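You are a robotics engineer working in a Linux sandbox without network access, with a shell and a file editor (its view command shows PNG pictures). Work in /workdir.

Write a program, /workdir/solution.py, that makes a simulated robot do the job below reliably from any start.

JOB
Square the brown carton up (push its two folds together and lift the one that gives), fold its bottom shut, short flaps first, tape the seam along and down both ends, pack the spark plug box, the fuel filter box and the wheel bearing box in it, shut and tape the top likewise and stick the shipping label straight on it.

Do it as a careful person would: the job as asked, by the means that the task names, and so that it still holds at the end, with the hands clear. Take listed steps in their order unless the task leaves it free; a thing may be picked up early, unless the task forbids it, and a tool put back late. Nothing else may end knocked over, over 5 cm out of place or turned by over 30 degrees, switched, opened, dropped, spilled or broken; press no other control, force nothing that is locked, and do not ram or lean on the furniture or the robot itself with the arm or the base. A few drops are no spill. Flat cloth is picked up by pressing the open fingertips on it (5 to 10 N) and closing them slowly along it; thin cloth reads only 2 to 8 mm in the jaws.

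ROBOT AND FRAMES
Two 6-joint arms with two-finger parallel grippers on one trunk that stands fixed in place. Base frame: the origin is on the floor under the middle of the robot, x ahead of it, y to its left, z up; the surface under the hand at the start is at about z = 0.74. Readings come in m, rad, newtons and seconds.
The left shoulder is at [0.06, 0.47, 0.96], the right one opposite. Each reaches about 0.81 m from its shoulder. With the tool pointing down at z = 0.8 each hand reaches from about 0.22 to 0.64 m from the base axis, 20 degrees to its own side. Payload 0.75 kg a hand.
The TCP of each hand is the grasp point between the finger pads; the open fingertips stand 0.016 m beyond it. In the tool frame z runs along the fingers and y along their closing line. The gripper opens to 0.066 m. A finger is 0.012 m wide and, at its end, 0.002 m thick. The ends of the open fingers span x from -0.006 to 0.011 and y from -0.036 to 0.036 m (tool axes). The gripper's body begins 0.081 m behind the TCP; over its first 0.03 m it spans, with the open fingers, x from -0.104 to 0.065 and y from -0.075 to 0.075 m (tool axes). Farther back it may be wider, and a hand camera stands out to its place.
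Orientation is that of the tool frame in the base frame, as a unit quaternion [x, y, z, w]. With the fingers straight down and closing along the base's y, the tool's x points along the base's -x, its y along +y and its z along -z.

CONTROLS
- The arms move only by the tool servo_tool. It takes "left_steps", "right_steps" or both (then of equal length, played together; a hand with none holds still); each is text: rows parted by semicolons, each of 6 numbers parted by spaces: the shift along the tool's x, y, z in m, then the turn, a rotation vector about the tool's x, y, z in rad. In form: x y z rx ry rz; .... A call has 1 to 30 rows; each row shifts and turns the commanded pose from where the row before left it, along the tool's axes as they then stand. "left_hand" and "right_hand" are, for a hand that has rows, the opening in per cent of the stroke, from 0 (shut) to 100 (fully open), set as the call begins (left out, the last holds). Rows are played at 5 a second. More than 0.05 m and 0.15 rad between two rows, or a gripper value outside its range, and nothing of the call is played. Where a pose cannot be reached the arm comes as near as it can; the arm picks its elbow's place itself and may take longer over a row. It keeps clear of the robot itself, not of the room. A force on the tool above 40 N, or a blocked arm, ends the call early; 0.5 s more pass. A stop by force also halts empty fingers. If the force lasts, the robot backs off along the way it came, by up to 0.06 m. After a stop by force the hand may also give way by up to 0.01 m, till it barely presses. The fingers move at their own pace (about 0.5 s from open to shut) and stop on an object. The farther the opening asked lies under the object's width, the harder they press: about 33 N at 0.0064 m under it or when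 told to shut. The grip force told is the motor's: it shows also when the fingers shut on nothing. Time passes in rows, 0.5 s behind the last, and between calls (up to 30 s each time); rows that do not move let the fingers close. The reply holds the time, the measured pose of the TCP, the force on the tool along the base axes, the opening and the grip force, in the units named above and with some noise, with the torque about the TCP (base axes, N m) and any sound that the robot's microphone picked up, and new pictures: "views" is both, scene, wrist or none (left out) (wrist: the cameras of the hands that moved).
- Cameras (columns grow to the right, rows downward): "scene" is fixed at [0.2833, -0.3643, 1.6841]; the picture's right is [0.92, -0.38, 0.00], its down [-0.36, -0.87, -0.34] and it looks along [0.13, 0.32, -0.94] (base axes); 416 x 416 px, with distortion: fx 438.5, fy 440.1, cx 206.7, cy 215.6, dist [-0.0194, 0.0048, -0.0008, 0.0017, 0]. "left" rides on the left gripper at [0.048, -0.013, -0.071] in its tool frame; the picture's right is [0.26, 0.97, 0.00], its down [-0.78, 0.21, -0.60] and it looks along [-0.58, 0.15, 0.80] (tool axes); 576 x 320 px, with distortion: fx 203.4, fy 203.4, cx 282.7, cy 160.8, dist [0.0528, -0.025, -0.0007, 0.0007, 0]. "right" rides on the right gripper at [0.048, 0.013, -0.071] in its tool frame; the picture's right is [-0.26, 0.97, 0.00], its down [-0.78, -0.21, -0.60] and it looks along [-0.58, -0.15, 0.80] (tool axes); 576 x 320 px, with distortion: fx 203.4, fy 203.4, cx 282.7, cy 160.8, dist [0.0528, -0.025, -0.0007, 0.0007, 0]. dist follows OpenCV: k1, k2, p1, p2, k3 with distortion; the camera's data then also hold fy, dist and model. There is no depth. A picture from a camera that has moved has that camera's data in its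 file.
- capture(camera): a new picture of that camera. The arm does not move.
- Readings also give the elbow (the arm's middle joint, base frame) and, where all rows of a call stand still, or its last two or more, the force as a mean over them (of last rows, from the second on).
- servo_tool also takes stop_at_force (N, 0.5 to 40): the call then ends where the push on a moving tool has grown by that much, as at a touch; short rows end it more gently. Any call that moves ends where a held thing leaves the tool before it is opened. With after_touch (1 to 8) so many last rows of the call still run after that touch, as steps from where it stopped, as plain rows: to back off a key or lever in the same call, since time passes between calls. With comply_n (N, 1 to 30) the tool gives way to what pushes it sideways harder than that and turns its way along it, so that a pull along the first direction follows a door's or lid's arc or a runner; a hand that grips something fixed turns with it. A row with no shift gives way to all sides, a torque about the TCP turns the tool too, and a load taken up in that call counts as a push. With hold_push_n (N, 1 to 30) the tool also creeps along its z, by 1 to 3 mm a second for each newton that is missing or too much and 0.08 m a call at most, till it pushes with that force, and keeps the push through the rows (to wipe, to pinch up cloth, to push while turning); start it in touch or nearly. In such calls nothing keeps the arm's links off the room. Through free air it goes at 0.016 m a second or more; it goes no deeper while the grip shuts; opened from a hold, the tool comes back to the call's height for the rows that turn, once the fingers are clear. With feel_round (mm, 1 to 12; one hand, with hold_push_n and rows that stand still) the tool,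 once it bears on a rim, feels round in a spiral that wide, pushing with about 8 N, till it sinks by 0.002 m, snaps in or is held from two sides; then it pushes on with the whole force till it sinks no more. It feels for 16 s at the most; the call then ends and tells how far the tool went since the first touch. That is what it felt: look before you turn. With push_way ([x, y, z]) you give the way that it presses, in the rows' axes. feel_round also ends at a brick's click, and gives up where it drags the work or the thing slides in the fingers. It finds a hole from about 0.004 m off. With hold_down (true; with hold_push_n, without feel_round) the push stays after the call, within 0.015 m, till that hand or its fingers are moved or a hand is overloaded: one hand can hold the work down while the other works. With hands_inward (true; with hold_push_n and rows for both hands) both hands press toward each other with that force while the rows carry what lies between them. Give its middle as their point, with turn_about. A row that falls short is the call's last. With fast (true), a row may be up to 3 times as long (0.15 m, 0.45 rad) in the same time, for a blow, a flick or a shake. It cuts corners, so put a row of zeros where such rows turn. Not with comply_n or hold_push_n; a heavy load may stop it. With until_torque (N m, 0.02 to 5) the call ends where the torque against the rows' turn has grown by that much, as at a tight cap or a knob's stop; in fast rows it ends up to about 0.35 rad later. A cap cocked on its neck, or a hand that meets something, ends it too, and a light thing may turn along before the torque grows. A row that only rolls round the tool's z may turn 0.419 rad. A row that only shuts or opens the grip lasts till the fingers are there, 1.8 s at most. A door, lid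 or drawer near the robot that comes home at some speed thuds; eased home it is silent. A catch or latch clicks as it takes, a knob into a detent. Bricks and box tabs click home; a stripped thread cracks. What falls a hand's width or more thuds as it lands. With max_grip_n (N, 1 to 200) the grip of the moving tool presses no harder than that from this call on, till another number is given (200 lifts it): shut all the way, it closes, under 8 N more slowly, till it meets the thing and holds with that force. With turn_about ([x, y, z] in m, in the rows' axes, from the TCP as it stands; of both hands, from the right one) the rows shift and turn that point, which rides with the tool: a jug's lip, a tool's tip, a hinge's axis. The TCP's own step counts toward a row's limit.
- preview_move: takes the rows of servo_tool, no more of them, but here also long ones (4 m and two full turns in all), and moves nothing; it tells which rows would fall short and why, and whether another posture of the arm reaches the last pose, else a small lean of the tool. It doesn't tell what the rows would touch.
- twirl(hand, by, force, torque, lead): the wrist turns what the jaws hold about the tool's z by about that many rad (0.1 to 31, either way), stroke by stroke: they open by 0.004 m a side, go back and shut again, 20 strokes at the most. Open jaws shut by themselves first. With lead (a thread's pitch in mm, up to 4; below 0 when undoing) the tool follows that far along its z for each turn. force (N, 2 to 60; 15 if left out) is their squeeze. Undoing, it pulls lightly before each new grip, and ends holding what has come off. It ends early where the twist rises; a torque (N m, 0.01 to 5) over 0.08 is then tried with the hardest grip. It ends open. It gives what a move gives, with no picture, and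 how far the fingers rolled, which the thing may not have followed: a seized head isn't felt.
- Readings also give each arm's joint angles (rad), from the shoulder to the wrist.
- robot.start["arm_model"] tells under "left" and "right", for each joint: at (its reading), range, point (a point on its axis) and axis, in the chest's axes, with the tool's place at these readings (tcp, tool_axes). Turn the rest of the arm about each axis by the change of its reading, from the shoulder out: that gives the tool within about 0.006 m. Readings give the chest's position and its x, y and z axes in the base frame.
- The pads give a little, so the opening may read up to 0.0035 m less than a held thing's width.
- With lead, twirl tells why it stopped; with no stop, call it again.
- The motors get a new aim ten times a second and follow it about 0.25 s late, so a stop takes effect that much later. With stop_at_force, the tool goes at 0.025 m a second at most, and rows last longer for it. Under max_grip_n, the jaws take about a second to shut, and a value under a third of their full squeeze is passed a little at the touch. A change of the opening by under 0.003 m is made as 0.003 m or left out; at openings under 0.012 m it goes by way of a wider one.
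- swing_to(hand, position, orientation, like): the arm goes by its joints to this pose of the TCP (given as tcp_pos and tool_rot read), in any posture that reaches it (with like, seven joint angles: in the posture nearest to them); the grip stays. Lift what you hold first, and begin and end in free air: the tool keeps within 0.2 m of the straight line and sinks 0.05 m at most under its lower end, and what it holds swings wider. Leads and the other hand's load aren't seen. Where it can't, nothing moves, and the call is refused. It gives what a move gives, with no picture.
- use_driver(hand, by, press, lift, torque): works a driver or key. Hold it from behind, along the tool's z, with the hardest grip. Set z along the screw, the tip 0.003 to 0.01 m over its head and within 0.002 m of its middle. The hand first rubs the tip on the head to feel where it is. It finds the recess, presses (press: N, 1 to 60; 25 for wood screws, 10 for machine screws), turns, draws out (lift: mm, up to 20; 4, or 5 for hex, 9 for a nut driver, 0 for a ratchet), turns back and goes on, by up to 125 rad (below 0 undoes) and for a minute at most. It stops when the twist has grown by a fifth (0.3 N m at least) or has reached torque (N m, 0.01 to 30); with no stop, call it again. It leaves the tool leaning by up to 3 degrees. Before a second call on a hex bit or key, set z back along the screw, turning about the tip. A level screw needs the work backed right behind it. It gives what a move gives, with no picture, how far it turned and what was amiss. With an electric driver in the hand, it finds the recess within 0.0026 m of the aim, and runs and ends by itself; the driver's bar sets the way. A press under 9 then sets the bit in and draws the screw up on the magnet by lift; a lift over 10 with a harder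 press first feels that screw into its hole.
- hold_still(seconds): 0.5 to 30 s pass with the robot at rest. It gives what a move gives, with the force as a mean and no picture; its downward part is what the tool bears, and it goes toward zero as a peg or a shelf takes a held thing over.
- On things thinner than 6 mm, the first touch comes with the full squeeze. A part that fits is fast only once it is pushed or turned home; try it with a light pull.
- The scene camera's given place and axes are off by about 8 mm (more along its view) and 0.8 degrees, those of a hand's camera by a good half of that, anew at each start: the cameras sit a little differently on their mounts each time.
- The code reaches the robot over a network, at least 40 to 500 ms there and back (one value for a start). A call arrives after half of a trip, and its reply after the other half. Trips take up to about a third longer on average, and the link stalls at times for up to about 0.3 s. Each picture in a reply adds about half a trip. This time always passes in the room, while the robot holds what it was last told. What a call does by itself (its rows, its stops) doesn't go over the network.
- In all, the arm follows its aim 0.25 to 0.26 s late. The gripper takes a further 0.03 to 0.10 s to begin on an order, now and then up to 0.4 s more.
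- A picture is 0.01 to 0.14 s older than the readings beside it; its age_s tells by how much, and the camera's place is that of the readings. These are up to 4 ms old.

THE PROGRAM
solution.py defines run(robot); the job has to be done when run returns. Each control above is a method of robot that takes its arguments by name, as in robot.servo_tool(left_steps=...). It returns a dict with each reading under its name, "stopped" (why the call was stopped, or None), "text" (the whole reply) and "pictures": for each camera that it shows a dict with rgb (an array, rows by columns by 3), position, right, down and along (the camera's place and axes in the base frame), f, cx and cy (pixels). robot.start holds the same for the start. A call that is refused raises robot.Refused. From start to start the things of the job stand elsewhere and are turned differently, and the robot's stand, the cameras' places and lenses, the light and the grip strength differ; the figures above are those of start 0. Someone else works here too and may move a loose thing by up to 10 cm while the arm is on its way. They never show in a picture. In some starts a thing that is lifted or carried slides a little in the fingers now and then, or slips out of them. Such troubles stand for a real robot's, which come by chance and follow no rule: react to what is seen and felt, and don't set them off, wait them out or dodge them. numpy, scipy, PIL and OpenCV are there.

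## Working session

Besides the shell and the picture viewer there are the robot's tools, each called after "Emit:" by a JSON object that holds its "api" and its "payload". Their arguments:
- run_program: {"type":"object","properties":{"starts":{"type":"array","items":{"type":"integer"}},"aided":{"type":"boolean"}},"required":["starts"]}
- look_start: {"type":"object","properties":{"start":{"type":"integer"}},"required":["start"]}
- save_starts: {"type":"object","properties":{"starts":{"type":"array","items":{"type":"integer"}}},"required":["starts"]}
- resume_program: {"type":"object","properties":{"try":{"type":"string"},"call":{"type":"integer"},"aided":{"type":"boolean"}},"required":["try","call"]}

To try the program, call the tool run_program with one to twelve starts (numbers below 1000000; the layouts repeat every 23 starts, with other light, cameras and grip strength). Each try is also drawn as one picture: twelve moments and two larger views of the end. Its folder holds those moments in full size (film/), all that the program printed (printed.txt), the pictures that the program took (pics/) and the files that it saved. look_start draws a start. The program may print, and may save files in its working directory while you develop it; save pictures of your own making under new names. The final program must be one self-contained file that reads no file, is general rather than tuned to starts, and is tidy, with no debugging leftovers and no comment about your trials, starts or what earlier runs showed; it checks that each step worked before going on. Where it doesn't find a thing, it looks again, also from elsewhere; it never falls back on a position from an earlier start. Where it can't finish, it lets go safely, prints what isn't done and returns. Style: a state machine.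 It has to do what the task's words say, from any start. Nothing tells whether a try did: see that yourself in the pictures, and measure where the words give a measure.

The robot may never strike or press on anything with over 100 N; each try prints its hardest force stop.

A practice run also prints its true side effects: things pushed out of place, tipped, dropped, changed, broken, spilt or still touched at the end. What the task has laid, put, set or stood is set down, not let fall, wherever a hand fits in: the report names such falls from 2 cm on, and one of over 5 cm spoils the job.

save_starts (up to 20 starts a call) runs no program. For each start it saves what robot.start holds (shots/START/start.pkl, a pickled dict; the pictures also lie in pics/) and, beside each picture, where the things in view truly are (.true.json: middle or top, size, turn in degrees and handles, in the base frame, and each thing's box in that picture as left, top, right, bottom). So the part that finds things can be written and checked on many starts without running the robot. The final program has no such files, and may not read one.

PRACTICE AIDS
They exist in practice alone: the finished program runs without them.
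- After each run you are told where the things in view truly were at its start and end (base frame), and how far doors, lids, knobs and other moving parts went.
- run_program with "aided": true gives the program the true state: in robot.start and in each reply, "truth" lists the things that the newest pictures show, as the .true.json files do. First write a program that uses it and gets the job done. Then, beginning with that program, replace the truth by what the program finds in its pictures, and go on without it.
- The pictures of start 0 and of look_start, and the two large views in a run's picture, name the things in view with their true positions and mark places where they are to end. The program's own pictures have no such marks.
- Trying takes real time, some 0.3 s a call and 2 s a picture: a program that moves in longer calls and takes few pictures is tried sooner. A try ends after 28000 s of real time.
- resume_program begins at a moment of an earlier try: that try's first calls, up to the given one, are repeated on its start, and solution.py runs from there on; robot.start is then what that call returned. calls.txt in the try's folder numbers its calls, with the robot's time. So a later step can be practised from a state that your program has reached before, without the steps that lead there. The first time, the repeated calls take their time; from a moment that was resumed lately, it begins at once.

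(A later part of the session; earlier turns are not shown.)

```bash
cd /workdir && cat src/p2_survey.py src/p3_sight.py
```

```text
# ---------------------------------------------------------------- survey

def balance(views):
    """Sets the colour cast of one camera by the green of the table."""
    tints = []
    for view in views:
        uv = view.project(lattice((0.3, -0.5, TABLE), (0.66, 0.5, TABLE), 0.01))
        tints += [pick(view.tints, uv[None])[0][view.shows(uv)]]
    tints = np.vstack(tints)
    tints = tints[(tints[:, 0] > 4.1) & (tints[:, 1] < -0.02)]
    green = np.median(tints[tints[:, 1] < np.percentile(tints[:, 1], 70)], axis=0)
    views[0].cast += np.clip(green - (4.75, -0.16, 0.07), (-0.5, -0.1, -0.12), (0.5, 0.1, 0.12))


def ridge_points(image, least):
    """Sub-pixel places where the image rises most steeply, and the way it rises there."""
    gx, gy = (cv2.GaussianBlur(cv2.Sobel(image, cv2.CV_32F, i, 1 - i) / 8, (0, 0), 0.7) for i in (1, 0))
    slope = np.hypot(gx, gy)
    v, u = np.nonzero(slope > max(least, np.percentile(slope, 85)))
    uv, peak = np.column_stack([u, v]).astype(float), slope[v, u]
    way = np.column_stack([gx[v, u], gy[v, u]]) / peak[:, None]
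    before, after = pick(slope, np.stack([uv - way, uv + way], 1)).T
    keep = (peak > before) & (peak >= after)
    uv += way * (0.5 * (before - after) / np.minimum(before - 2 * peak + after, -1e-9))[:, None]
    return uv[keep], way[keep]


def tan_edges(view):
    """Rays to the border between card or wood and the table, and its inward normals."""
    r, g, _ = np.moveaxis(view.smooth, 2, 0)
    uv, way = ridge_points((r - g) / cv2.GaussianBlur(r + g, (0, 0), 3), 0.015)
    beside = uv[:, None] + way[:, None] * vec(3, 4, -3, -4)[:, None]
    keep = (pick(view.colours, beside, cv2.INTER_NEAREST) == (TAN, TAN, MAT, MAT)).all(1)
    if not keep.any():
        return np.zeros((0, 3)), np.zeros((0, 2))
    return view.sights(uv[keep][::3]), way[keep][::3]


class Slab:
    """A flat tan thing on the table: the flat carton or a board.

    Each stretch of its outline is given as: outward normal, from and to along the side, and the
    distance out and height of its upper and of its lower edge.
    """

    def __init__(self, size, stretches, near, reach, yaws):
        self.size, self.near, self.reach, self.yaws = size, near, reach, yaws
        self.normals = np.array([s[0] for s in stretches])
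        self.figures = np.array([s[1:] for s in stretches])
        self.place = None

    def sides(self, place, eye):
        """Both ends and the outward normal of each stretch, as seen from the eye."""
        frame = flat(*place, TABLE)
        eye = frame.inv() @ eye
        first, last, out1, z1, out2, z2 = self.figures.T
        out = self.normals @ eye
        upper = (out1 - out) / (eye[2] - z1) > (out2 - out) / (eye[2] - z2)
        middle = self.normals * np.where(upper, out1, out2)[:, None] + np.where(upper, z1, z2)[:, None] * Z
        along = abs(self.normals[:, [1, 0, 2]])
        return (frame @ (middle + along * first[:, None]), frame @ (middle + along * last[:, None]),
                self.normals @ frame.R.T)


def board(size, near):
    a, b = size[0] / 2, size[1] / 2
    stretches = [(n, -along, along, out, 0.006, out, 0.0005) for n, out, along in
                 ((X, a, b), (-X, a, b), (Y, b, a), (-Y, b, a))]
    return Slab(size, stretches, near, 0.16, (-90, 90))


def flat_carton():
    stretches = [(Y, -0.045, 0.045, 0.185, 0.006, 0.185, 0.0005), (-Y, -0.045, 0.045, 0.185, 0.012, 0.185, 0.005)]
    for n in (X, -X):
        flap = sorted(n[0] * vec(0.055, 0.12))
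        stretches += [(n, 0.04, 0.18, 0.1225, 0.009, 0.1258, 0.002), (n, -0.03, 0.03, 0.1258, 0.012, 0.1258, 0.0005),
                      (n, -0.18, -0.04, 0.1258, 0.012, 0.1225, 0.003),
                      (Y, *flap, 0.182, 0.006, 0.182, 0.0005), (-Y, *flap, 0.182, 0.012, 0.182, 0.005)]
    return Slab((0.252, 0.366), stretches, (0.45, 0.02), 0.16, (-45, 46))


class Plan:
    """A level grid of points over the table."""

    def __init__(self, low, high, step):
        self.step = step
        self.xs, self.ys = (np.arange(a, b, step) for a, b in zip(low, high))
        self.x, self.y = np.meshgrid(self.xs, self.ys, indexing="ij")

    def warp(self, view, image, z):
        points = np.stack([self.x, self.y, np.full_like(self.x, z)], -1)
        return pick(image.astype(np.float32), view.project(points).reshape(*self.x.shape, 2))

    def box_kernel(self, size, yaw, rim):
        """Masks of a turned rectangle and of a rim round it."""
        n = int((math.hypot(*size) / 2 + rim) / self.step) + 1
        x, y = np.meshgrid(*[np.arange(-n, n + 1) * self.step] * 2, indexing="ij")
        c, s = math.cos(yaw), math.sin(yaw)
        out = np.maximum(abs(c * x + s * y) - size[0] / 2, abs(c * y - s * x) - size[1] / 2)
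        return (out <= 0).astype(np.float32), ((out > 0) & (out < rim)).astype(np.float32), out

    def best(self, score, allowed):
        i = np.unravel_index(np.argmax(np.where(allowed, score, -np.inf)), score.shape)
        return score[i], self.x[i], self.y[i]


def correlate(image, kernel):
    return cv2.filter2D(image, -1, kernel, borderType=cv2.BORDER_CONSTANT)


def guess_slabs(views, slabs):
    """Rough places of the slabs, from a plan of tan and table votes."""
    plan = Plan((0.1, -0.7), (0.9, 0.7), 0.005)
    tan = sum(plan.warp(v, v.colours == TAN, BOARD_TOP) for v in views)
    table = sum(plan.warp(v, v.colours == MAT, BOARD_TOP) for v in views)
    bare, wood = table / (tan + table + 0.5), tan / (tan + table + 0.5)
    for slab in slabs:
        allowed = np.hypot(plan.x - slab.near[0], plan.y - slab.near[1]) < slab.reach
        found = []
        for yaw in np.arange(*slab.yaws, 3) * DEG:
            inside, rim, out = plan.box_kernel(slab.size, yaw, 0.02)
            border = inside * (out > -0.02)
            score = (correlate(bare, rim / rim.sum() - inside / inside.sum() - border / border.sum())
                     + correlate(wood, border / border.sum()))
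            found.append((*plan.best(score, allowed), yaw))
        score, *slab.place = max(found)
        if score < 0.5:
            raise Trouble("the flat carton and the two boards were not all seen")
        local = flat(*slab.place).inv() @ np.stack([plan.x, plan.y, 0 * plan.x], -1)
        taken = (abs(local[..., :2]) < vec(*slab.size) / 2).all(-1)
        bare[taken], wood[taken] = 0.5, 0.0


def outlines(slabs, places, eye):
    return [np.vstack(part) for part in zip(*(s.sides(p, eye) for s, p in zip(slabs, places)))]


def side_planes(start, end, eye):
    normals = np.cross(start - eye, end - eye)
    return normals / np.linalg.norm(normals, axis=1, keepdims=True)


def match_sides(pose, rays, inward, sides, gate):
    """For each edge ray the side that it belongs to, or -1."""
    start, end, outward = sides
    planes = side_planes(start, end, pose.p)
    planes *= -np.sign((planes * outward).sum(1))[:, None]
    rays = rays @ pose.R.T
    hits = pose.p + rays * ((BOARD_TOP - pose.p[2]) / np.minimum(rays[:, 2:], -1e-3))
    along = ((hits[:, None] - start) * (end - start)).sum(2) / ((end - start) ** 2).sum(1)
    facing = (planes @ pose.R)[:, :2]
    facing /= np.linalg.norm(facing, axis=1, keepdims=True)
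    miss = abs(rays @ planes.T)
    miss[(abs(along - 0.5) > 0.5 + 0.3 * gate / np.linalg.norm(end - start, axis=1))
         | (inward @ facing.T < 0.9)] = np.inf
    return np.where(miss.min(1) < gate, miss.argmin(1), -1)


def calibrate(body, views, slabs):
    """Fits the errors of both arms and all cameras, and the slabs' places, to the edges in the views."""
    arm_spread = np.r_[0.02, 0.01, 0.012, 0.05, 0.04, 0.025, [0.005] * 3, 0.006, 0.01, 0.002, [0.005] * 3, [0.006] * 3]
    spread = np.r_[arm_spread, arm_spread, 0.005, 0.005, 0.012, [0.009] * 3, [1.0] * 3 * len(slabs)]
    spans = {body.left: slice(0, 18), body.right: slice(18, 36), None: slice(36, 42)}
    prior = np.r_[np.zeros(42), np.ravel([s.place for s in slabs])]
    edges = [tan_edges(v) for v in views]

    def misses(x, view, rays, which):
        pose = view.placed(x[spans[view.arm]])
        start, end, _ = outlines(slabs, x[42:].reshape(-1, 3), view.told.p)
        return ((rays @ pose.R.T) * side_planes(start, end, pose.p)[which]).sum(1) * view.focal[0]

    x = prior.copy()
    for gate in (30, 24, 18, 13, 9, 6, 4, 3, 2.5, 2.5):
        H, g = np.diag(spread ** -2), (x - prior) / spread ** 2
        shares = []
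        for view, (rays, inward) in zip(views, edges):
            view.pose = view.placed(x[spans[view.arm]])
            sides = outlines(slabs, x[42:].reshape(-1, 3), view.pose.p)
            which = match_sides(view.pose, rays, inward, sides, gate / view.focal[0])
            shares.append(((which >= 0).sum(), len(which)))
            rays, which = rays[which >= 0], which[which >= 0]
            r = misses(x, view, rays, which)
            columns = np.r_[np.arange(42)[spans[view.arm]], 42:len(x)]
            J = np.column_stack([misses(x + 1e-5 * np.eye(len(x))[c], view, rays, which) - r for c in columns]) / 1e-5
            weight = 0.15 / (1 + (3 * r / gate) ** 2) / (gate / 2.5) ** 2
            H[np.ix_(columns, columns)] += J.T @ (J * weight[:, None])
            g[columns] += J.T @ (weight * r)
        x -= np.linalg.solve(H, g)
    for arm in body.arms.values():
        arm.errors = x[spans[arm]].copy()
    body.scene_errors = x[36:42].copy()
    for view in views:
        view.pose = view.placed(x[spans[view.arm]])
    for slab, place in zip(slabs, x[42:].reshape(-1, 3)):
        slab.place = place
    return np.array(shares)


def make_slabs():
    return [flat_carton(), board((0.35, 0.16), (0.48, 0.35)), board((0.35, 0.22), (0.45, -0.32))]


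REST = vec(-0.25, -0.55, 2.1, 0.0, 1.45, -0.25)
SURVEY = np.array([[-0.1, -0.62, 2.72, 0.88, 0.62, -2.67], [0.47, 0.66, 1.12, -0.36, 1.72, -2.66],
                   [0.8, 0.15, 1.86, -0.09, 1.02, -2.01], [1.45, -0.12, 2.28, -1.48, 1.39, -1.31],
                   [0.53, 0.13, 2.0, -0.58, 0.57, -0.91], [0.7, -0.14, 2.55, 1.94, 0.48, -0.6],
                   [0.56, 0.3, 1.58, 0.39, 1.71, -0.1], [0.95, -0.11, 2.12, 0.13, 0.63, 0.89],
                   [0.18, 0.18, 1.89, 1.17, 1.17, 1.93], [0.54, 0.56, 1.17, 0.04, 1.48, 2.02]])


def survey(body):
    """Looks at the table from many sides, calibrates, and returns the slabs and the views."""
    arms = (body.left, body.right)
    for arm in arms:
        body.swing(arm, REST)
    views = [body.look("scene")]
    for q in SURVEY:
        body.sweep({arm: q for arm in arms})
        body.pause(0.5)
        views += [body.look(arm.name) for arm in arms]
    body.sweep({arm: REST for arm in arms})
    for arm in (None, *arms):
        balance([view for view in views if view.arm is arm])
    slabs = make_slabs()
    for _ in range(2):
        guess_slabs(views, slabs)
        shares = calibrate(body, views, slabs)
    return slabs, views, shares


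# ---------------------------------------------------------------- models of things, and finding them in pictures

@lru_cache
def prism(sides):
    """Normals of the faces of a unit prism about z, and its edges: both ends and both faces."""
    angles = np.arange(sides) * 2 * math.pi / sides
    normals = np.vstack([[rz(a) @ X for a in angles], Z, -Z])
    corners = [rz(a) @ vec(1, math.tan(math.pi / sides), 0) for a in angles]
    edges = [edge for i, c in enumerate(corners) for edge in (
        (c - Z, c + Z, i, (i + 1) % sides), (corners[i - 1] + Z, c + Z, i, sides), (corners[i - 1] - Z, c - Z, i, sides + 1))]
    return (normals, *(np.array(column) for column in zip(*edges)))


class Solid:
    """A box, or a cylinder about its z, and the colours that it shows, the main one first."""

    def __init__(self, frame, half, colours=(), sides=4):
        self.frame, self.half, self.colours, self.sides = frame, np.asarray(half, float), colours, sides

    def placed(self, pose):
        return Solid(pose @ self.frame, self.half, self.colours, self.sides)

    def distance(self, points):
        local = abs(self.frame.inv() @ points)
        if self.sides > 4:
            local[..., 0], local[..., 1] = np.hypot(local[..., 0], local[..., 1]), 0
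        out = local - self.half
        return np.linalg.norm(np.maximum(out, 0), axis=-1) + np.minimum(out.max(-1), 0)

    def points(self, step):
        """Points all over the solid."""
        half = self.half * (0.7, 0.7, 1) if self.sides > 4 else self.half
        return self.frame @ lattice(-half, half, step)

    def hides(self, eye, points):
        normals = prism(self.sides)[0]
        start, end = ((self.frame.inv() @ p) / self.half @ normals.T for p in (eye, points))
        with np.errstate(divide="ignore", invalid="ignore"):
            reach = (1 - start) / (end - start)
        enters, leaves = np.where(end < start, reach, 0).max(1), np.where(end >= start, reach, 1).min(1)
        return (leaves - np.maximum(enters, 0)) * np.linalg.norm(points - eye, axis=1) > 0.0015

    def contour(self, eye, step):
        """Points of the outline as seen from the eye, and the way it runs there, in the solid's frame."""
        normals, start, end, first, second = prism(self.sides)
        facing = normals @ ((self.frame.inv() @ eye) / self.half) > 1
        rim = facing[first] != facing[second]
        start, run = start[rim] * self.half, (end - start)[rim] * self.half
        length = np.linalg.norm(run, axis=1)
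        counts = np.round(length / step).astype(int)
        which = np.repeat(np.arange(len(run)), counts)
        shares = (np.arange(len(which)) - (counts.cumsum() - counts)[which] + 0.5) / counts[which]
        return start[which] + run[which] * shares[:, None], (run / length[:, None])[which]


class Thing:
    """Something on the table or in a hand: solids in a frame that may be found anew."""

    spread = (0.02, 0.02, 0, 0, 0, 0.1)       # how far it may be off along and about each axis, then in its shape

    def __init__(self, name, parts, pose=None, step=0.005):
        self.name, self.fixed, self.pose, self.step = name, parts, pose or Pose(), step
        self.shape = np.zeros(0)
        self.hold = None                      # its pose in the frame of the tool that carries it

    def parts(self, shape):
        return self.fixed

    def moved(self, change, axes):
        """Pose and shape after a shift and turn along the axes and a change of the shape."""
        return (Pose(self.pose.p + axes @ change[:3], turn(axes @ change[3:6]) @ self.pose.R), self.shape + change[6:])

    def built(self, pose, shape):
        return [part.placed(pose) for part in self.parts(shape)]

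    @property
    def solids(self):
        return self.built(self.pose, self.shape)

    @property
    def middle(self):
        return np.mean([solid.frame.p for solid in self.solids], axis=0)

    @cached_property
    def cloud(self):
        return np.vstack([part.points(0.025) for part in self.parts(self.shape)])


class Outline:
    """Points on the visible outlines of solids in one view, with the edges that lie near each."""

    def __init__(self, view, solids, screens, step, reach, only=None):
        eye = view.pose.p
        chosen = [i for i, solid in enumerate(solids) if solid.colours and only in (None, i)]
        rims = [solids[i].contour(eye, step) for i in chosen]
        self.view, self.owner = view, np.repeat(chosen, [len(rim[0]) for rim in rims])
        self.local, runs = (np.vstack(part) for part in zip(*rims))
        points = self.points(solids)
        uv = view.project(points)
        along = view.project(self.points(solids, 0.001 * runs)) - uv
        seen = view.shows(uv) & (np.linalg.norm(along, axis=1) > 0.1)
        for solid in solids + screens:
            seen[seen] = ~solid.hides(eye, points[seen])
        inward = view.project(self.points(solids, -0.01 * self.local))[seen] - uv[seen]
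        self.owner, self.local, self.uv, along = self.owner[seen], self.local[seen], uv[seen], along[seen]
        along /= np.linalg.norm(along, axis=1, keepdims=True)
        self.out = along[:, ::-1] * (1, -1)
        self.out *= -np.sign((self.out * inward).sum(1))[:, None]
        self.places = self.weights = np.zeros((0, 1))
        self.clear = np.zeros(0, bool)
        if seen.any():
            self.search(solids, along, reach)

    def points(self, solids, shift=0.0):
        turns, places = (np.array([getattr(s.frame, part) for s in solids])[self.owner] for part in "Rp")
        return np.einsum("nij,nj->ni", turns, self.local + shift) + places

    def search(self, solids, along, reach):
        steps = np.arange(-reach - 3, reach + 4)
        line = self.uv[:, None] + self.out[:, None] * steps[:, None]
        slopes = np.stack([pick(image, line) for image in self.view.slopes], -1)
        across, lengthwise = (np.linalg.norm(np.einsum("nscd,nd->nsc", slopes, way), axis=2) for way in (self.out, along))
        before, peak, after = across[:, 2:-4], across[:, 3:-3], across[:, 4:-2]
        colours = pick(self.view.colours, line, cv2.INTER_NEAREST)
        own = np.array([np.isin(np.arange(8), solid.colours) for solid in solids])[self.owner[:, None], colours]
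        strength = np.clip((peak - 2 * lengthwise[:, 3:-3] - 0.01) / 0.05, 0, 1) * (peak > before) * (peak >= after)
        self.weights = (strength * own[:, :-6] * np.where(own[:, 6:], 0.5, 1.0)
                        * np.where(colours[:, 6:] == UNCLEAR, 0.3, 1.0))
        self.places = steps[3:-3] + 0.5 * (before - after) / np.minimum(before - 2 * peak + after, -1e-9) * (strength > 0)
        self.clear = (colours[:, [reach, reach + 6]] != UNCLEAR).all(1)

    def pull(self, blur):
        """How surely each point has an edge within about so many pixels, and how far out that lies."""
        odds = self.weights * np.exp(-0.5 * (self.places / blur) ** 2)
        total = odds.sum(1)
        return total / (total + 0.2), (odds * self.places).sum(1) / (total + 1e-9)


def refine(thing, views, screens, spread, axes=np.eye(3)):
    """Fits a thing's outline to the edges in the views; spread tells how far each figure may be off.

    Returns the share of the outline that has an edge, and the number of its points in clear view.
    """
    spread = np.r_[spread, np.zeros(6 + len(thing.shape) - len(spread))]
    free, change = np.nonzero(spread)[0], np.zeros(len(spread))
    for blur in np.geomspace(max(6.0, 1000 * thing.step), 1.2, 11):
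        solids = thing.built(*thing.moved(change, axes))
        varied = [thing.built(*thing.moved(change + 1e-4 * np.eye(len(spread))[i], axes)) for i in free]
        H, g = np.diag(spread[free] ** -2.0), -change[free] / spread[free] ** 2
        found = count = 0
        for view in views:
            line = Outline(view, solids, screens, thing.step, math.ceil(2.5 * blur))
            if not len(line.uv):
                continue
            sure, offset = line.pull(blur)
            J = np.column_stack([((view.project(line.points(s)) - line.uv) * line.out).sum(1) for s in varied]) / 1e-4
            H += J.T @ (J * sure[:, None]) * 0.1 / blur
            g += J.T @ (sure * offset) * 0.1 / blur
            found, count = found + (sure[line.clear] > 0.4).sum(), count + line.clear.sum()
        change[free] += np.linalg.solve(H, g) * (1.5 if blur > 2 else 1.0)
    thing.pose, thing.shape = thing.moved(change, axes)
    return found / max(count, 1), count


def votes(solids, views, step, poses, against=1.0):
    """For each pose, how well the colours in the views agree with the solids standing there: -1 to 1."""
    turns, places = np.array([pose.R for pose in poses]), np.array([pose.p for pose in poses])
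    total, count = np.zeros(len(poses)), 0
    for solid in solids:
        if not solid.colours:
            continue
        worth = np.float32([0, -1, -1, -0.3, -0.3, -0.3, -0.3, -0.3]) * against
        worth[list(solid.colours[1:])], worth[solid.colours[0]] = 0, 1
        inner = Solid(solid.frame, np.maximum(solid.half - 0.003, 0), sides=solid.sides).points(step)
        points = np.einsum("pij,nj->pni", turns, inner) + places[:, None]
        for view in views:
            total += worth[pick(view.colours, view.project(points).reshape(len(poses), -1, 2), cv2.INTER_NEAREST)].sum(1)
            count += len(inner)
    return total / count


def seek(thing, views, reach, swing):
    """Puts a thing where its colours are, within a reach and a turn about the upright from where it was."""
    rng = np.random.default_rng(0)
    parts, span = thing.parts(thing.shape), vec(reach, reach, swing)
    trials = rng.uniform(-span, span, (2500, 3))
    for against, blur in ((0, 0.15), (0.3, 0.08), (1, 0.04), (1, 0.02), (1, 0.0)):
        poses = [Pose(thing.pose.p + (x, y, 0), rz(yaw) @ thing.pose.R) for x, y, yaw in trials]
        best = np.argsort(-votes(parts, views, 5 * thing.step, poses, against))[:15]
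        trials = np.vstack([trials[best], np.repeat(trials[best], 25, 0) + rng.normal(0, blur * span, (375, 3))])
    thing.pose = poses[best[0]]
```

```bash
cd /workdir && cat src/p4_things.py src/p5_cell.py src/p6_grips.py
```

```text
# ---------------------------------------------------------------- the things of the job

CARD = (TAN, ORANGE, WHITE)
END, SIDE, SHEET = 0.1115, 0.077, 0.00175        # middles of the carton's end and side walls; half the card's thickness
SHORT_HINGE, LONG_HINGE, FLAP = 0.0465, 0.0505, 0.075
LID = LONG_HINGE + SHEET                         # outer face of the shut long flaps
NEAR, FAR, LEFT, RIGHT = range(1, 5)             # where the upper flaps' angles stand in the carton's shape


class Carton(Thing):
    """The squared carton: x runs along the seam, z toward the end that is being worked on.

    Its shape is the shear, then the inward angles of the four upper and of the four lower flaps.
    """

    def __init__(self, pose):
        super().__init__("carton", None, pose, 0.008)
        self.shape = np.zeros(9)

    def parts(self, shape):
        shear = shape[0]
        across = SIDE * (rz(shear) @ Y)
        walls = ((-END * X, math.pi + shear, SIDE, SHORT_HINGE), (END * X, shear, SIDE, SHORT_HINGE),
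                 (across, math.pi / 2, END, LONG_HINGE), (-across, -math.pi / 2, END, LONG_HINGE))
        walls = [(Pose(middle, rz(yaw)), width, hinge) for middle, yaw, width, hinge in walls]
        parts = [Solid(wall, (SHEET, width + SHEET, hinge), CARD) for wall, width, hinge in walls]
        for up, angles in ((1, shape[1:5]), (-1, shape[5:])):
            for (wall, width, hinge), angle in zip(walls, angles):
                frame = wall @ Pose(up * hinge * Z, ry(-up * angle)) @ Pose(up * FLAP / 2 * Z)
                parts.append(Solid(frame, (SHEET, width - 0.0045, FLAP / 2), CARD))
        return parts

    def stood(self, place, pitch):
        """Its pose when it is tipped about its y by the pitch and just touches the table at the place."""
        R = place.R @ ry(pitch * DEG)
        depth = -min((part.points(1.0) @ R[2]).min() for part in self.parts(self.shape))
        return Pose((*place.p[:2], TABLE + depth), R)


def make_tube(crease):
    """The opened carton as it springs back while it lies on an end wall that starts from this crease."""
    rise = 74 * DEG
    tube = Carton(crease @ Pose(END * (rx(rise) @ Y) - SIDE * Y + SHEET * Z, rx(rise - 90 * DEG) @ ry(-90 * DEG)))
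    tube.shape[0] = rise - 90 * DEG
    return tube


def make_flat_carton(place):
    parts = [Solid(Pose(0.0045 * Z), (LONG_HINGE, 0.185, 0.004), CARD), Solid(Pose(0.0045 * Z), (0.1245, 0.182, 0.004), CARD)]
    return Thing("flat carton", parts, flat(*place, TABLE), 0.012)


def make_box(name, size, colours):
    return Thing(name, [Solid(Pose(), vec(*size) / 2, colours)], Pose((0, 0, BOARD_TOP + size[2] / 2)), 0.003)


def make_gun():
    """The tape gun: its frame lies in the roller, x away from the handle, y toward the roll, z along the roller."""
    parts = [Solid(Pose((-0.23, 0.033, 0)), (0.065, 0.0105, 0.018), (RED,)),
             Solid(Pose((-0.106, 0.06, 0)), (0.036, 0.036, 0.0245), (RED,), 24),
             Solid(Pose((-0.106, 0.06, 0)), (0.053, 0.053, 0.024), (ORANGE, RED), 24),
             Solid(Pose(), (0.012, 0.012, 0.027), sides=12),
             Solid(Pose((-0.08, 0.03, -0.027)), (0.09, 0.03, 0.002))]
    return Thing("tape gun", parts, Pose((0, 0, BOARD_TOP + 0.029)), 0.005)


def make_label():
    return Thing("label", [Solid(Pose(), (0.057, 0.038, 0.0002), (WHITE,))], Pose((0, 0, BOARD_TOP + 0.075)), 0.005)


def make_leaflet():
    """The leaflet on its stand; its frame lies in its lower edge."""
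    sheet = Pose(R=ry(30 * DEG)) @ Pose(0.152 * Z)
    return Thing("leaflet", [Solid(sheet, (0.001, 0.21, 0.152), (WHITE, TAN))], Pose((0, 0, TABLE)), 0.015)


def block(name, place, size):
    """A plain box that stands at the place and only has to be kept clear of."""
    return Thing(name, [Solid(Pose(size[2] / 2 * Z), vec(*size) / 2)], place)


# ---------------------------------------------------------------- free moves and looks

EYES_FAR = ((-0.10, 0.26, 0.22), (0.06, 0.27, 0.22), (-0.2, 0.14, 0.25))
EYES_NEAR = ((-0.07, -0.03, 0.17), (0.03, -0.08, 0.18), (-0.12, 0.06, 0.24))


class Cell(Body):
    """The robot with a model of what stands round it. It plans free moves and keeps track of things."""

    MARGIN = 0.02

    def __init__(self, robot):
        super().__init__(robot)
        self.both = (self.left, self.right)
        self.table = block("table", flat(0.7, 0, 0, TABLE - 0.1), (0.9, 1.6, 0.1))
        self.things = [self.table, block("stand", flat(0, 0, 0, TABLE), (0.34, 1.4, 0.095))]
        self.things += [block("shoulder", Pose(arm.shoulder - (0.03, 0, 0.13)), (0.17, 0.17, 0.2)) for arm in self.both]

    def obstacles(self, *spared):
        return [solid for thing in self.things if thing not in spared and not thing.hold for solid in thing.solids]

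    @staticmethod
    def clearance(arm, postures, solids, width=None):
        """Distance between the arm and the nearest solid, in each posture."""
        bulks = [arm.bulk(q, width) for q in postures]
        points, radii = np.array([bulk[0] for bulk in bulks]), bulks[0][1]
        least = np.full(len(points), 0.1)
        for solid in solids:
            near = (solid.distance(points[:, ::7]) - radii[::7]).min(1) < least + 0.06
            if near.any():
                least[near] = np.minimum(least[near], (solid.distance(points[near]) - radii).min(1))
        return least

    def apart(self, postures):
        """Distance between the two arms in each row; postures maps the arms that move to as many rows."""
        count = len(next(iter(postures.values())))
        gaps = []
        for pair in zip(*(postures.get(arm, [arm.goal] * count) for arm in self.both)):
            (a, ra), (b, rb) = (arm.bulk(q) for arm, q in zip(self.both, pair))
            gaps.append((cdist(a, b) - ra[:, None] - rb).min() if a[:, 1].min() - b[:, 1].max() < 0.1 else 0.1)
        return np.array(gaps)

    def route(self, arm, goal, alone):
        """Postures that lead the arm to the goal through free air, or None. Alone, it also avoids the other arm."""
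        solids = self.obstacles()

        def free(postures):
            gaps = self.clearance(arm, postures, solids)
            return np.minimum(gaps, self.apart({arm: postures}) - 0.015) if alone else gaps

        def ways_out(q):
            pose, wrist = arm.fk(q), 1 if q[4] > 0 else -1
            home = unit((arm.shoulder - pose.p) * (1, 1, 0))
            poses = [pose.back(0.07)] + [pose.shifted(up * Z + out * home) for up, out in
                                         ((0.07, 0), (0.05, 0.07), (0.13, 0.03), (0.12, 0.12), (0.2, 0.08))]
            return [[]] + [[arm.ik(p, wrist)] for p in poses if arm.room(p, wrist) > 0.03]

        needed = min(self.MARGIN, *(free([arm.goal, goal]) - 0.002))
        checked = {}

        def passable(a, b):
            key = a.tobytes() + b.tobytes()
            if key not in checked:
                count = 2 + int(max(abs(b - a).max() / 0.15, abs(b - a)[:3].max() / 0.04))
                checked[key] = free(np.linspace(a, b, count)).min() >= needed
            return checked[key]

        middles = ([], [REST], [np.r_[REST[:3], goal[3:]]], [np.r_[REST[:3], arm.goal[3:]], np.r_[REST[:3], goal[3:]]])
        routes = [[arm.goal, *a, *m, *b, goal] for a in ways_out(arm.goal) for m in middles for b in ways_out(goal)]
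        routes.sort(key=lambda stops: (abs(np.diff(stops, axis=0)) * (3, 3, 3, 1, 1, 1)).max(1).sum() + 0.1 * len(stops))
        return next((stops[1:] for stops in routes if all(map(passable, stops, stops[1:]))), None)

    def travel(self, goals, **options):
        """Brings arms to postures through free air, together where they keep clear of each other."""
        routes = {arm: self.route(arm, q, len(goals) == 1) for arm, q in goals.items()}
        if None in routes.values():
            raise Trouble("no free way was found for an arm")
        if len(goals) > 1:
            gaps = self.apart(self.paced(routes))
            if gaps.min() < min(0.035, gaps[0] - 0.003, gaps[-1] - 0.003):
                self.travel({self.left: REST})
                for arm in (self.right, self.left):
                    self.travel({arm: goals[arm]}, **{k: v for k, v in options.items() if k.startswith(arm.name)})
                return
        self.sweep(routes, **options)
        for arm, q in goals.items():
            if abs(arm.q - q).max() > 0.2:
                self.swing(arm, q)

    @staticmethod
    def take(arm, thing, hold):
        arm.held, thing.hold = thing, hold

    @staticmethod
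    def leave(arm, place):
        arm.held.pose, arm.held.hold = place, None
        arm.held, arm.load, arm.probe = None, Arm.load, Arm.probe

    def anchor(self, *arms):
        for arm in arms:
            arm.drift = np.zeros(6)
            self.swing(arm, arm.goal)

    def vantage(self, arm, eye, target):
        """The nearest free posture that puts the hand's camera at the eye and the target above its fingers, or None."""
        postures = []
        for roll, wrist in itertools.product(np.arange(0, 360, 20) * DEG, (1, -1)):
            pose = Pose(eye, aim(target - eye, vec(1, 0.01, 0.02)) @ rz(roll) @ rx(-0.25)) @ arm.seat.inv()
            if arm.room(pose, wrist) > 0.15:
                postures.append(arm.ik(pose, wrist))
        postures.sort(key=lambda q: abs(q - arm.goal).max())
        solids = self.obstacles()
        return next((q for q in postures if self.clearance(arm, [q], solids)[0] > 0.035), None)

    def views(self, *arms):
        """Pictures from the scene camera and from these hands."""
        return [self.look(camera) for camera in ["scene"] + [arm.name for arm in arms]]

    def look_at(self, target, offset, arms):
        """Pictures of a place; the offset tells where the left camera stands from it, and is mirrored for the right."""
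        goals = {arm: self.vantage(arm, target + np.multiply(offset, (1, arm.side, 1)), target) for arm in arms}
        goals = {arm: q for arm, q in goals.items() if q is not None}
        if goals:
            self.travel(goals)
        return self.views(*goals)

    def fit(self, thing, views, spread=None, axes=np.eye(3)):
        """Fits a thing to the views and tells whether they show it there. If not, it stays as it was thought to be."""
        before = thing.pose, thing.shape
        share, count = refine(thing, views, self.obstacles(thing, self.table), spread or thing.spread, axes)
        if count >= 25 and share > 0.45:
            return True
        thing.pose, thing.shape = before
        return False

    def spot(self, thing, views, reach, swing):
        """Searches the views for a thing, round the place where it was thought to be."""
        before = thing.pose
        seek(thing, views, reach, swing)
        if self.fit(thing, views):
            return True
        thing.pose = before
        return False

    def find(self, thing, arms, reach=0.13, swing=0.7):
        """Looks at a thing, from one side after the other until it is found. Returns the views that show it."""
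        for offset in EYES_FAR if thing.step > 0.006 else EYES_NEAR:
            views = self.look_at(thing.middle, offset, arms)
            if self.fit(thing, views) or self.spot(thing, views, reach, swing):
                return views
        raise Trouble(f"the {thing.name} was not found")

    def approach(self, thing, poses, wrist, **options):
        """Brings hands to poses that hang on where a thing is, and follows it if it has been moved meanwhile."""
        for _ in range(4):
            goals = {arm: arm.posture(pose, wrist) for arm, pose in poses().items()}
            self.travel(goals, **options)
            self.anchor(*goals)
            self.settle(*goals)
            before = thing.pose
            if not self.fit(thing, self.views(*goals)):
                self.find(thing, list(goals))
            elif np.less(before.gap(thing.pose), (0.008, 0.08)).all():
                return
        raise Trouble(f"the {thing.name} is not where it was seen")


# ---------------------------------------------------------------- where the hands go; angles in degrees
# A function that takes a side (1 left, -1 right) gives the tool's pose and the force that it exerts there.

def sin(degrees):
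    return math.sin(degrees * DEG)


def cos(degrees):
    return math.cos(degrees * DEG)


def slant(heading, tilt):
    """Fingers that point down and are tilted toward the heading."""
    return rz(heading * DEG) @ ry(-tilt * DEG) @ DOWN


def corner_at(point, R, x=0.004):
    """Tool pose that puts the fingertips at the point; x picks their far edge (-0.002), middle or camera edge (0.01)."""
    return Pose(point - R @ vec(x, 0, TIP), R)


def resting(point, R, normal=Z):
    """Tool pose whose fingertips rest on a surface at the point."""
    return corner_at(point + normal * (abs(normal @ R) @ (0.006, 0.001, 0)), R)


def fork(side, frame, y, z, tilt, force=0.0, down=0.0):
    """Open fingers that stand against a fold of the carton."""
    pose = corner_at(vec(0, y, max(z, 0.012 * sin(tilt))), slant(-90 * side, tilt), -0.002)
    return frame @ pose, -side * force * frame.R[:, 1] - down * Z


def forks_on_folds(side, frame, opening, rise, crease, left_tilt, right_tilt, force, low):
    """The tube stands on a crease, is opened so far, and its long lower wall has risen so far from the table."""
    spread, lifted = 0.0025 * sin(opening / 2), opening - rise
    if side > 0:
        return fork(1, frame, crease + 0.22 * cos(rise) + spread, 0.22 * sin(rise) + 0.001 - low, left_tilt, force,
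                    4.0 * (rise < 1))
    return fork(-1, frame, crease - 0.148 * cos(lifted) - spread, max(0.15 * sin(lifted) - 0.001 - low, 0.011),
                right_tilt, force)


def dragging(side, frame, lift=0.0, force=0.0):
    """Open fingers on top of the flat carton."""
    return frame @ resting(vec(0, side * 0.11, 0.007 + lift), slant(-90 * side, 15)), -force * Z


def skew(side, K):
    """How far the right hand stays behind the carton's turn, to spare its reach."""
    return -0.7 * math.atan2(-K.R[0, 1], K.R[1, 1]) if side < 0 else 0.0


def palm(side, K, lean, force=0.0, out=0.0):
    """Fingertips against a long wall; they grip the card only while they point no more than a little downward."""
    normal, above = K.R @ (side * Y), K.R @ ry(lean * DEG) @ Z
    tilt = math.asin(min(sin(25), 0.2 / max(0.01, above[2]))) / DEG
    R = rz(skew(side, K)) @ aim(-(normal * cos(tilt) + above * sin(tilt)), -above)
    return tip_at(K.p + normal * (SIDE + 0.0015 + out + 0.002 * sin(tilt)), R), -force * normal


def splaying(side, K, angle, load=1.0):
    """Shut fingers that bend a long flap outward."""
    radius, tilt = 0.058, np.interp(angle, (30, 115), (33, 18 if side > 0 else 33))
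    way, normal = vec(0, side * sin(angle), cos(angle)), vec(0, -side * cos(angle), sin(angle))
    gap = SHEET + (FLAP - radius) * max(0.0, math.tan((tilt + 16 - angle) * DEG))
    point = vec(0, side * SIDE, LONG_HINGE) + radius * way + gap * normal
    return K @ corner_at(point, slant(-90 * side + skew(side, K) / DEG, tilt), 0.01), -load * 0.25 / radius * K.R @ normal


def folding_short(side, K, angle, load=1.0):
    """Shut fingers that fold a short flap inward: the left hand the far one."""
    radius = np.interp(angle, (30, 90, 146), (0.06, 0.05, 0.04))
    way, normal = vec(-side * sin(angle), 0, cos(angle)), vec(side * cos(angle), 0, sin(angle))
    gap = SHEET + (FLAP - radius) * math.tan(max(0, 19 - angle) * DEG) + 0.002 * abs(cos(angle)) + 0.003 * sin(angle)
    point = vec(side * END, 0, SHORT_HINGE) + radius * way + gap * normal
    return K @ corner_at(point, slant(-90 * side, 25)), -load * 0.22 / radius * K.R @ normal


def folding_long(side, K, angle, load=1.0, radius=0.057):
    """Shut fingers that fold a long flap inward."""
    way, normal = vec(0, -side * sin(angle), cos(angle)), vec(0, side * cos(angle), sin(angle))
    R = slant(-78 - K.yaw / DEG, 45) if side > 0 else slant(57, 50)
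    point = vec(0.03, side * SIDE, LONG_HINGE) + radius * way + SHEET * normal
    return K @ resting(point, R, normal), -load * 4.3 * K.R @ normal


def straddling(K, y=0.0, lift=0.0):
    """The right hand's open fingers across the seam, one on each long flap; the one on the left flap may be lifted."""
    R = slant(57, 50)
    across = unit(np.cross(R[:, 1] * np.sign(R[0, 1]), Z))
    return K @ resting(vec(0.03, y, LID + lift / 2), turn(-across * lift / STROKE) @ R)


def holding_side(K):
    """The right hand's open fingers on the right long flap, clear of the tape."""
    return K @ resting(vec(-0.02, -0.06, LID), slant(90, 50))


GUN_MASS, GUN_CENTRE = 0.38, vec(-0.115, 0.05, 0)
GUN_GRIP = tip_at(vec(-0.19, 0.033, -0.014), DOWN @ rz(math.pi))       # the tool's pose in the gun's frame
ROLLER = 0.012


def about(point, R):
    return Pose(point - R @ point, R)


def grasping(G):
    """Fingers round the handle of the gun that lies at G, a little rolled to keep the forearm off its stop."""
    return (G @ about(vec(0, 0.033, 0), rx(-10 * DEG)) @ GUN_GRIP).shifted(-0.001 * Z)


def rolled(G, angle, lift=0.0):
    """The gun that lay at G, rolled up onto the rim of its roll, and turned there to spare the wrist."""
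    rim, swing = vec(-0.106, 0.113, -0.027), max(0.0, 14 * DEG - G.yaw) * np.clip((angle - 30) / 55, 0, 1)
    return (G @ about(rim, rz(swing) @ rx(-angle * DEG))).shifted(lift * Z)


def gun_over(K, x, z, lean):
    """The gun with its roller across the seam, and its handle leaning from the upright toward the far end."""
    return K @ Pose((x, 0, z), ry(lean * DEG) @ np.column_stack([-Z, -X, Y]))


def taping(hold, K, x, z, lean, forward=0.0, up=0.0):
    """The tool's pose that puts the roller there while it exerts these forces; the wrist's roll gives under them."""
    G, force = gun_over(K, x, z, lean), K.R @ vec(forward, 0, up)
    tool = G @ hold.inv()
    twist = (np.cross(G.p - tool.p, force) + np.cross(G @ GUN_CENTRE - tool.p, 9.81 * GUN_MASS * Z)) @ tool.R[:, 2]
    return tool @ Pose(R=rz(2.5 * DEG * twist)), force


def pinching(B, height, heading, lean, along):
    """Fingers round the top of a box whose middle is at B."""
    return B @ Pose(R=rz(heading * DEG)) @ corner_at(vec(along, 0, height / 2 - 0.011), slant(0, lean))


def nipping(F, x, z, y=0.0):
    """Fingers above and below a label whose frame is F; its x points to its free end."""
    return F @ corner_at(vec(x, y, z), ry(22 * DEG) @ aim(X, Y))
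```

```bash
cd /workdir && cat -n src/p7_carton.py
```

```text
     1	
     2	
     3	# ---------------------------------------------------------------- squaring, turning and folding the carton
     4	
     5	LANE = flat(0.43, 0.025, 0, TABLE)                # where the carton is opened and tumbled
     6	WORK = {"bottom": flat(0.40, 0.02, 30 * DEG, TABLE), "top": flat(0.42, -0.025, 43 * DEG, TABLE)}
     7	STANDING_SPREAD = (0.02, 0.02, 0, 0, 0, 0.1, 0.02, 0.2, 0.2, 0.2, 0.2)
     8	LYING_SPREAD = (0.02, 0.02, 0.003, 0.08, 0, 0.1, 0.08)
     9	
    10	# Stations of forks_on_folds. The tube is opened well past square, as it springs back, and then rolled onto an end wall.
    11	OPENING = np.array([(8, 0, -0.035, 16, -2, 24, 0), (14, 0, -0.035, 16, 0, 16, 0), (22, 0, -0.035, 16, 3, 10, 0),
    12	                    (30, 0, -0.035, 17, 6, 7, 0), (45, 4, -0.044, 22, 8, 4, 0), (60, 11, -0.052, 27, 8, 3, 0),
    13	                    (90, 22, -0.09, 36, 8, 3, 0), (115, 35, -0.11, 44, 12, 3, 0), (130, 41, -0.12, 50, 16, 3, 0),
    14	                    (140, 45, -0.13, 54, 20, 3, 0), (120, 45, -0.097, 45, 28, 2, 0.003),
    15	                    (105, 50, -0.047, 35, 32, 1.5, 0.006), (95, 58, 0.003, 30, 38, 1, 0.008),
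    16	                    (88, 70, 0.043, 28, 42, 0.5, 0.008), (84, 81, 0.068, 28, 42, 0, 0.008)])
    17	FORK_TRIES = ((-4, 24), (4, 30), (-10, 34))       # tilt of the right fingers, and push
    18	SQUEEZE, LIFT = 14.0, 0.015
    19	
    20	
    21	class Folder(Cell):
    22	    """The states that work on the carton itself. Each returns the name of the next."""
    23	
    24	    blank = carton = spares_board = None
    25	    end = "bottom"
    26	    attempt = 0                                   # how often the present state has failed
    27	
    28	    def fork_room(self, place):
    29	        """How much room the hands have at the folds of a flat carton that lies at the place."""
    30	        gaps = []
    31	        for arm, tilt, spared in ((self.left, 16, None), (self.right, FORK_TRIES[0][0], self.spares_board)):
    32	            poses = [fork(arm.side, place, arm.side * 0.19, 0, tilt)[0], forks_on_folds(arm.side, place, *OPENING[4])[0]]
    33	            if min(arm.room(pose, 1) for pose in poses) < 0.15:
    34	                return -1.0
    35	            solids = self.obstacles(self.blank, self.table, spared)
    36	            gaps += [self.clearance(arm, [arm.ik(pose, 1) for pose in poses], solids, STROKE).min()]
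    37	        return min(gaps)
    38	
    39	    def best_place(self):
    40	        """The place near by that leaves most room at the folds, and that the flat carton can be slid to."""
    41	        now, outline = self.blank.pose, lattice((-0.126, -0.185, 0.003), (0.126, 0.185, 0.003))
    42	        solids = self.obstacles(self.blank, self.table)
    43	
    44	        def gaps(place):
    45	            return np.array([solid.distance((place @ outline) * (1, 1, 0) + solid.frame.p[2] * Z).min() for solid in solids])
    46	
    47	        def worth(place):
    48	            shift, swing = now.gap(place)
    49	            return min(self.fork_room(place), 0.012) - 0.03 * shift - 0.004 * swing - 0.02 * abs(place.p[0] - 0.45)
    50	
    51	        allowed = np.minimum(gaps(now) - 0.001, 0.003)
    52	        places = [flat(x, y, yaw * DEG, TABLE) for x in (0.42, 0.45, 0.48)
    53	                  for y in now.p[1] + np.arange(-0.06, 0.061, 0.006) for yaw in range(-20, 21, 5)]
    54	        for place in sorted(places, key=worth, reverse=True):
    55	            if all((gaps(now.toward(place, t)) > allowed).all() for t in (0.25, 0.5, 0.75, 1)):
    56	                return place
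    57	        return now
    58	
    59	    def make_room(self):
    60	        """Slides the flat carton along the table if the fingers cannot get behind both of its folds."""
    61	        blank, hands = self.blank, self.both
    62	        if self.fork_room(blank.pose) > 0.003:
    63	            return "square"
    64	        self.approach(blank, lambda: {arm: dragging(arm.side, blank.pose, 0.05)[0] for arm in hands}, 1,
    65	                      left_hand=100, right_hand=100)
    66	        start, goal = blank.pose, self.best_place()
    67	        self.follow(hands, dragging, [(start, 0.01)], speed=0.08)
    68	        self.follow(hands, dragging, [(start,)], speed=0.02)
    69	        self.press({arm: -9 * Z for arm in hands})
    70	        self.follow(hands, dragging, [(start.toward(goal, t), 0, 9) for t in (0.25, 0.5, 0.75, 1)], speed=0.04, spin=0.2)
    71	        self.press({arm: 0 * Z for arm in hands})
    72	        self.follow(hands, dragging, [(goal, 0.05)], speed=0.08)
    73	        blank.pose = goal
    74	        self.find(blank, hands)
    75	        return "make_room"
    76	
    77	    def square(self):
    78	        """Pushes the two folds together, lifts the right one, and leaves the opened tube on an end wall."""
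    79	        blank, hands = self.blank, self.both
    80	        tilt, push = FORK_TRIES[self.attempt % len(FORK_TRIES)]
    81	
    82	        def beside(side, out, left_up, right_up, force=0.0):
    83	            if side > 0:
    84	                return fork(1, blank.pose, out, left_up, 16, force, force / 5)
    85	            return fork(-1, blank.pose, -out, right_up, tilt, force)
    86	
    87	        self.approach(blank, lambda: {arm: beside(arm.side, 0.193, 0.05, 0.05)[0] for arm in hands}, 1,
    88	                      left_hand=100, right_hand=100)
    89	        if self.fork_room(blank.pose) < 0:
    90	            return "make_room"
    91	        tips = beside(-1, 0.191, 0, 0.002)[0] @ finger_points(STROKE)
    92	        low = 0.002 if self.spares_board.solids[0].distance(tips).min() > 0.002 else 0.007
    93	        self.follow(hands, beside, [(0.193, 0.016, 0.016)], speed=0.08)
    94	        self.settle(*hands)
    95	        self.follow(hands, beside, [(0.19, 0, low)], speed=0.03)
    96	        self.settle(self.right, within=0.0007)
    97	        self.follow(hands, beside, [(0.1835, 0, low)], speed=0.02)
    98	        self.press({arm: beside(arm.side, 0.1835, 0, low, push)[1] for arm in hands})
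    99	        self.expect(hands, 0.009, "the fingers slid over a fold of the flat carton")
   100	        self.follow(hands, beside, [(0.1835, 0, 0.016, push)], speed=0.01)
   101	        self.expect(hands, 0.009, "the fold was not lifted")
   102	        start, stations = blank.pose, np.column_stack([OPENING, np.interp(range(len(OPENING)), (4, 8), (0, 1))])
   103	        for first, last in ((0, 3), (3, 5), (5, 9), (9, 14)):
   104	            fine = np.vstack([np.linspace(stations[i], stations[i + 1], 3, endpoint=False) for i in range(first, last)]
   105	                             + [stations[last]])
   106	            self.follow(hands, forks_on_folds, [(start.toward(LANE, s[-1]), *s[:-1]) for s in fine],
   107	                        speed=0.04 if last < 6 else 0.06)
   108	            self.expect(hands, 0.012, "the carton did not open between the hands")
   109	        self.move({self.left: [self.left.target.shifted(d) for d in (0.03 * Y, vec(0, 0.09, 0.03))],
   110	                   self.right: [self.right.target.shifted(d) for d in (vec(0, -0.02, 0.01), vec(0, -0.06, 0.15))]}, speed=0.08)
   111	        self.carton = make_tube(LANE @ Pose((OPENING[-1, 2] - 0.01) * Y))
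   112	        self.carton.spread = LYING_SPREAD
   113	        self.things[self.things.index(blank)] = self.carton
   114	        self.find(self.carton, hands)
   115	        return "stand_up"
   116	
   117	    def footing(self):
   118	        """Where the carton is on the table; for a lying one that leans, where it will be once it is squared."""
   119	        K = self.carton.pose
   120	        middle = K.p - 0.75 * END * K.R[2, 0] * K.R[:, 0]
   121	        return flat(*middle[:2], math.atan2(-K.R[0, 1], K.R[1, 1]), TABLE)
   122	
   123	    def carry(self, pitch, stops, lean):
   124	        """Takes the carton between the hands as it lies at the pitch, and tips and turns it through the stops.
   125	
   126	        Each stop is a place and a pitch. The lean turns the fingers about the line between the hands.
   127	        """
   128	        carton, hands = self.carton, self.both
   129	        above = 0.032 * (self.end == "top")
   130	        wide = 0.025 + END * abs(math.sin(carton.shape[0])) * (pitch != 0)
   131	
   132	        def holding(side, place, pitch, lift=0.0, force=0.0, out=0.0):
   133	            return palm(side, carton.stood(place, pitch).shifted(lift * Z) @ Pose(above * Z), lean, force, out)
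   134	
   135	        self.approach(carton, lambda: {arm: holding(arm.side, self.footing(), pitch, out=wide + 0.01)[0] for arm in hands},
   136	                      -1, left_hand=100, right_hand=0)
   137	        start = (self.footing(), pitch)
   138	        carton.shape[0] = 0
   139	        self.follow(hands, holding, [start], speed=0.03)
   140	        self.press({arm: holding(arm.side, *start, 0, SQUEEZE)[1] for arm in hands})
   141	        self.expect(hands, 0.012, "the carton is not between the hands")
   142	        self.follow(hands, holding, [(*start, LIFT, SQUEEZE)], speed=0.04)
   143	        for (a, first), (b, last) in zip([start, *stops], stops):
   144	            self.follow(hands, holding, [(a.toward(b, t), first + t * (last - first), LIFT, SQUEEZE)
   145	                                         for t in np.linspace(0.1, 1, 10)], speed=0.08, spin=0.4)
   146	            carton.pose = carton.stood(b, last)
   147	            self.expect(hands, 0.012, "the carton slipped from between the hands")
   148	        self.follow(hands, holding, [(*stops[-1], -0.001, SQUEEZE)], speed=0.02)
   149	        self.press({arm: 0 * Z for arm in hands})
   150	        self.follow(hands, holding, [(*stops[-1], 0, 0, 0.03)], speed=0.03)
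   151	
   152	    def stand_up(self):
   153	        """Stands the lying carton up, with the end that points toward the robot on top."""
   154	        self.carry(-90, [(LANE, -10), (WORK[self.end], 0)], 15)
   155	        self.carton.spread = STANDING_SPREAD
   156	        self.find(self.carton, self.both)
   157	        return "place"
   158	
   159	    def place(self):
   160	        """Sets the standing carton right if it is not square or not where the arms can work on it."""
   161	        shift, swing = self.footing().gap(WORK[self.end])
   162	        if shift < 0.012 and swing < 4 * DEG and abs(self.carton.shape[0]) < 3 * DEG:
   163	            return "splay"
   164	        self.carry(0, [(WORK[self.end], 0)], 0)
   165	        self.find(self.carton, self.both)
   166	        return "place"
   167	
   168	    def lay_down(self):
   169	        """Tips the carton, whose bottom is taped, away from the robot, so that its top points toward it."""
   170	        carton = self.carton
   171	        self.carry(0, [(LANE, 10), (LANE, 90)], -15)
   172	        carton.pose, carton.spread = carton.stood(LANE, 90) @ Pose(R=ry(math.pi)), LYING_SPREAD
   173	        carton.shape = np.r_[np.zeros(5), np.full(4, 90 * DEG)]
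   174	        self.end = "top"
   175	        self.find(carton, self.both)
   176	        return "stand_up"
   177	
   178	    def flaps(self, *which):
   179	        return self.carton.shape[list(which)] / DEG
   180	
   181	    def bend(self, grip, stations, speed=0.04, within=0.011):
   182	        """Leads both hands along the arcs of two flaps."""
   183	        self.follow(self.both, grip, [(self.carton.pose, *np.atleast_1d(station)) for station in stations], speed=speed)
   184	        self.expect(self.both, within, "a flap does not give")
   185	
   186	    def rise(self, height):
   187	        self.move({arm: arm.target.shifted(height * Z) for arm in self.both})
   188	
   189	    def splay(self):
   190	        """Bends the long flaps outward, so that the hands have room over the opening."""
   191	        carton, hands = self.carton, self.both
   192	        self.approach(carton, lambda: {arm: splaying(arm.side, carton.pose, -3)[0].shifted(0.045 * Z) for arm in hands}, 1,
   193	                      left_hand=0, right_hand=0)
   194	        self.bend(splaying, [(-3, 0)], 0.06)
   195	        self.settle(*hands)
   196	        self.bend(splaying, (5, 15, 30, 45, 60, 75, 90, 105, 115))
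   197	        self.pause(2)
   198	        self.bend(splaying, [(angle, 0) for angle in (90, 65, 45, 25)], 0.06)
   199	        self.rise(0.06)
   200	        carton.shape[[LEFT, RIGHT]] = -62 * DEG
   201	        self.find(carton, hands)
   202	        if self.flaps(LEFT, RIGHT).max() > -45:
   203	            raise Trouble("the long flaps did not stay open")
   204	        return "fold_short" if self.end == "bottom" else "pack"
   205	
   206	    def fold_short(self):
   207	        """Folds both short flaps deep into the carton, so that they spring back no farther than level."""
   208	        carton, hands = self.carton, self.both
   209	        self.approach(carton, lambda: {arm: folding_short(arm.side, carton.pose, -10)[0].shifted(0.045 * Z) for arm in hands},
   210	                      1, left_hand=0, right_hand=0)
   211	        self.bend(folding_short, [(-10, 0)], 0.08)
   212	        self.settle(*hands)
   213	        for angles in ((0, 15, 30, 45, 60), (75, 90, 105), (120, 135, 146, 156)):
   214	            self.bend(folding_short, angles)
   215	        self.pause(2.5)
   216	        self.bend(folding_short, [(angle, 0) for angle in (120, 90, 55)], 0.05)
   217	        self.rise(0.04)
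   218	        carton.shape[[NEAR, FAR]] = 88 * DEG
   219	        self.find(carton, hands)
   220	        if self.flaps(NEAR, FAR).min() < 76:
   221	            raise Trouble("the short flaps did not stay down")
   222	        return "fold_long"
   223	
   224	    def fold_long(self):
   225	        """Folds the long flaps over the short ones and leaves the right hand on both."""
   226	        carton, (left, right) = self.carton, self.both
   227	        first = self.flaps(LEFT, RIGHT).min() - 20
   228	        self.approach(carton, lambda: {arm: folding_long(arm.side, carton.pose, first, 0, 0.097)[0].shifted(0.075 * Z)
   229	                                       for arm in self.both}, 1, left_hand=0, right_hand=0)
   230	        self.bend(folding_long, [(first, 0, 0.097)], 0.1)
   231	        self.settle(left, right)
   232	        self.bend(folding_long, [(first + 7, 0.3, 0.06), *np.linspace(first + 22, 90, 9)], within=0.012)
   233	        K = carton.pose
   234	        carton.shape[1:5] = 90 * DEG
   235	        self.move({right: straddling(K, -0.015, 0.008)}, speed=0.005, right_hand=100)
   236	        self.move({right: [straddling(K, -0.003, 0.008), straddling(K)]}, speed=0.02)
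   237	        self.press({right: -18 * Z, left: 0 * Z})
   238	        self.move({left: left.target.back(0.1).shifted(0.05 * Z)}, left_hand=100)
   239	        self.expect([right], 0.009, "the long flaps are not down")
   240	        self.find(carton, [left])
   241	        if self.flaps(LEFT, RIGHT).min() < 80:
   242	            raise Trouble("a long flap got away from the fingers")
   243	        return "fetch_gun"
```

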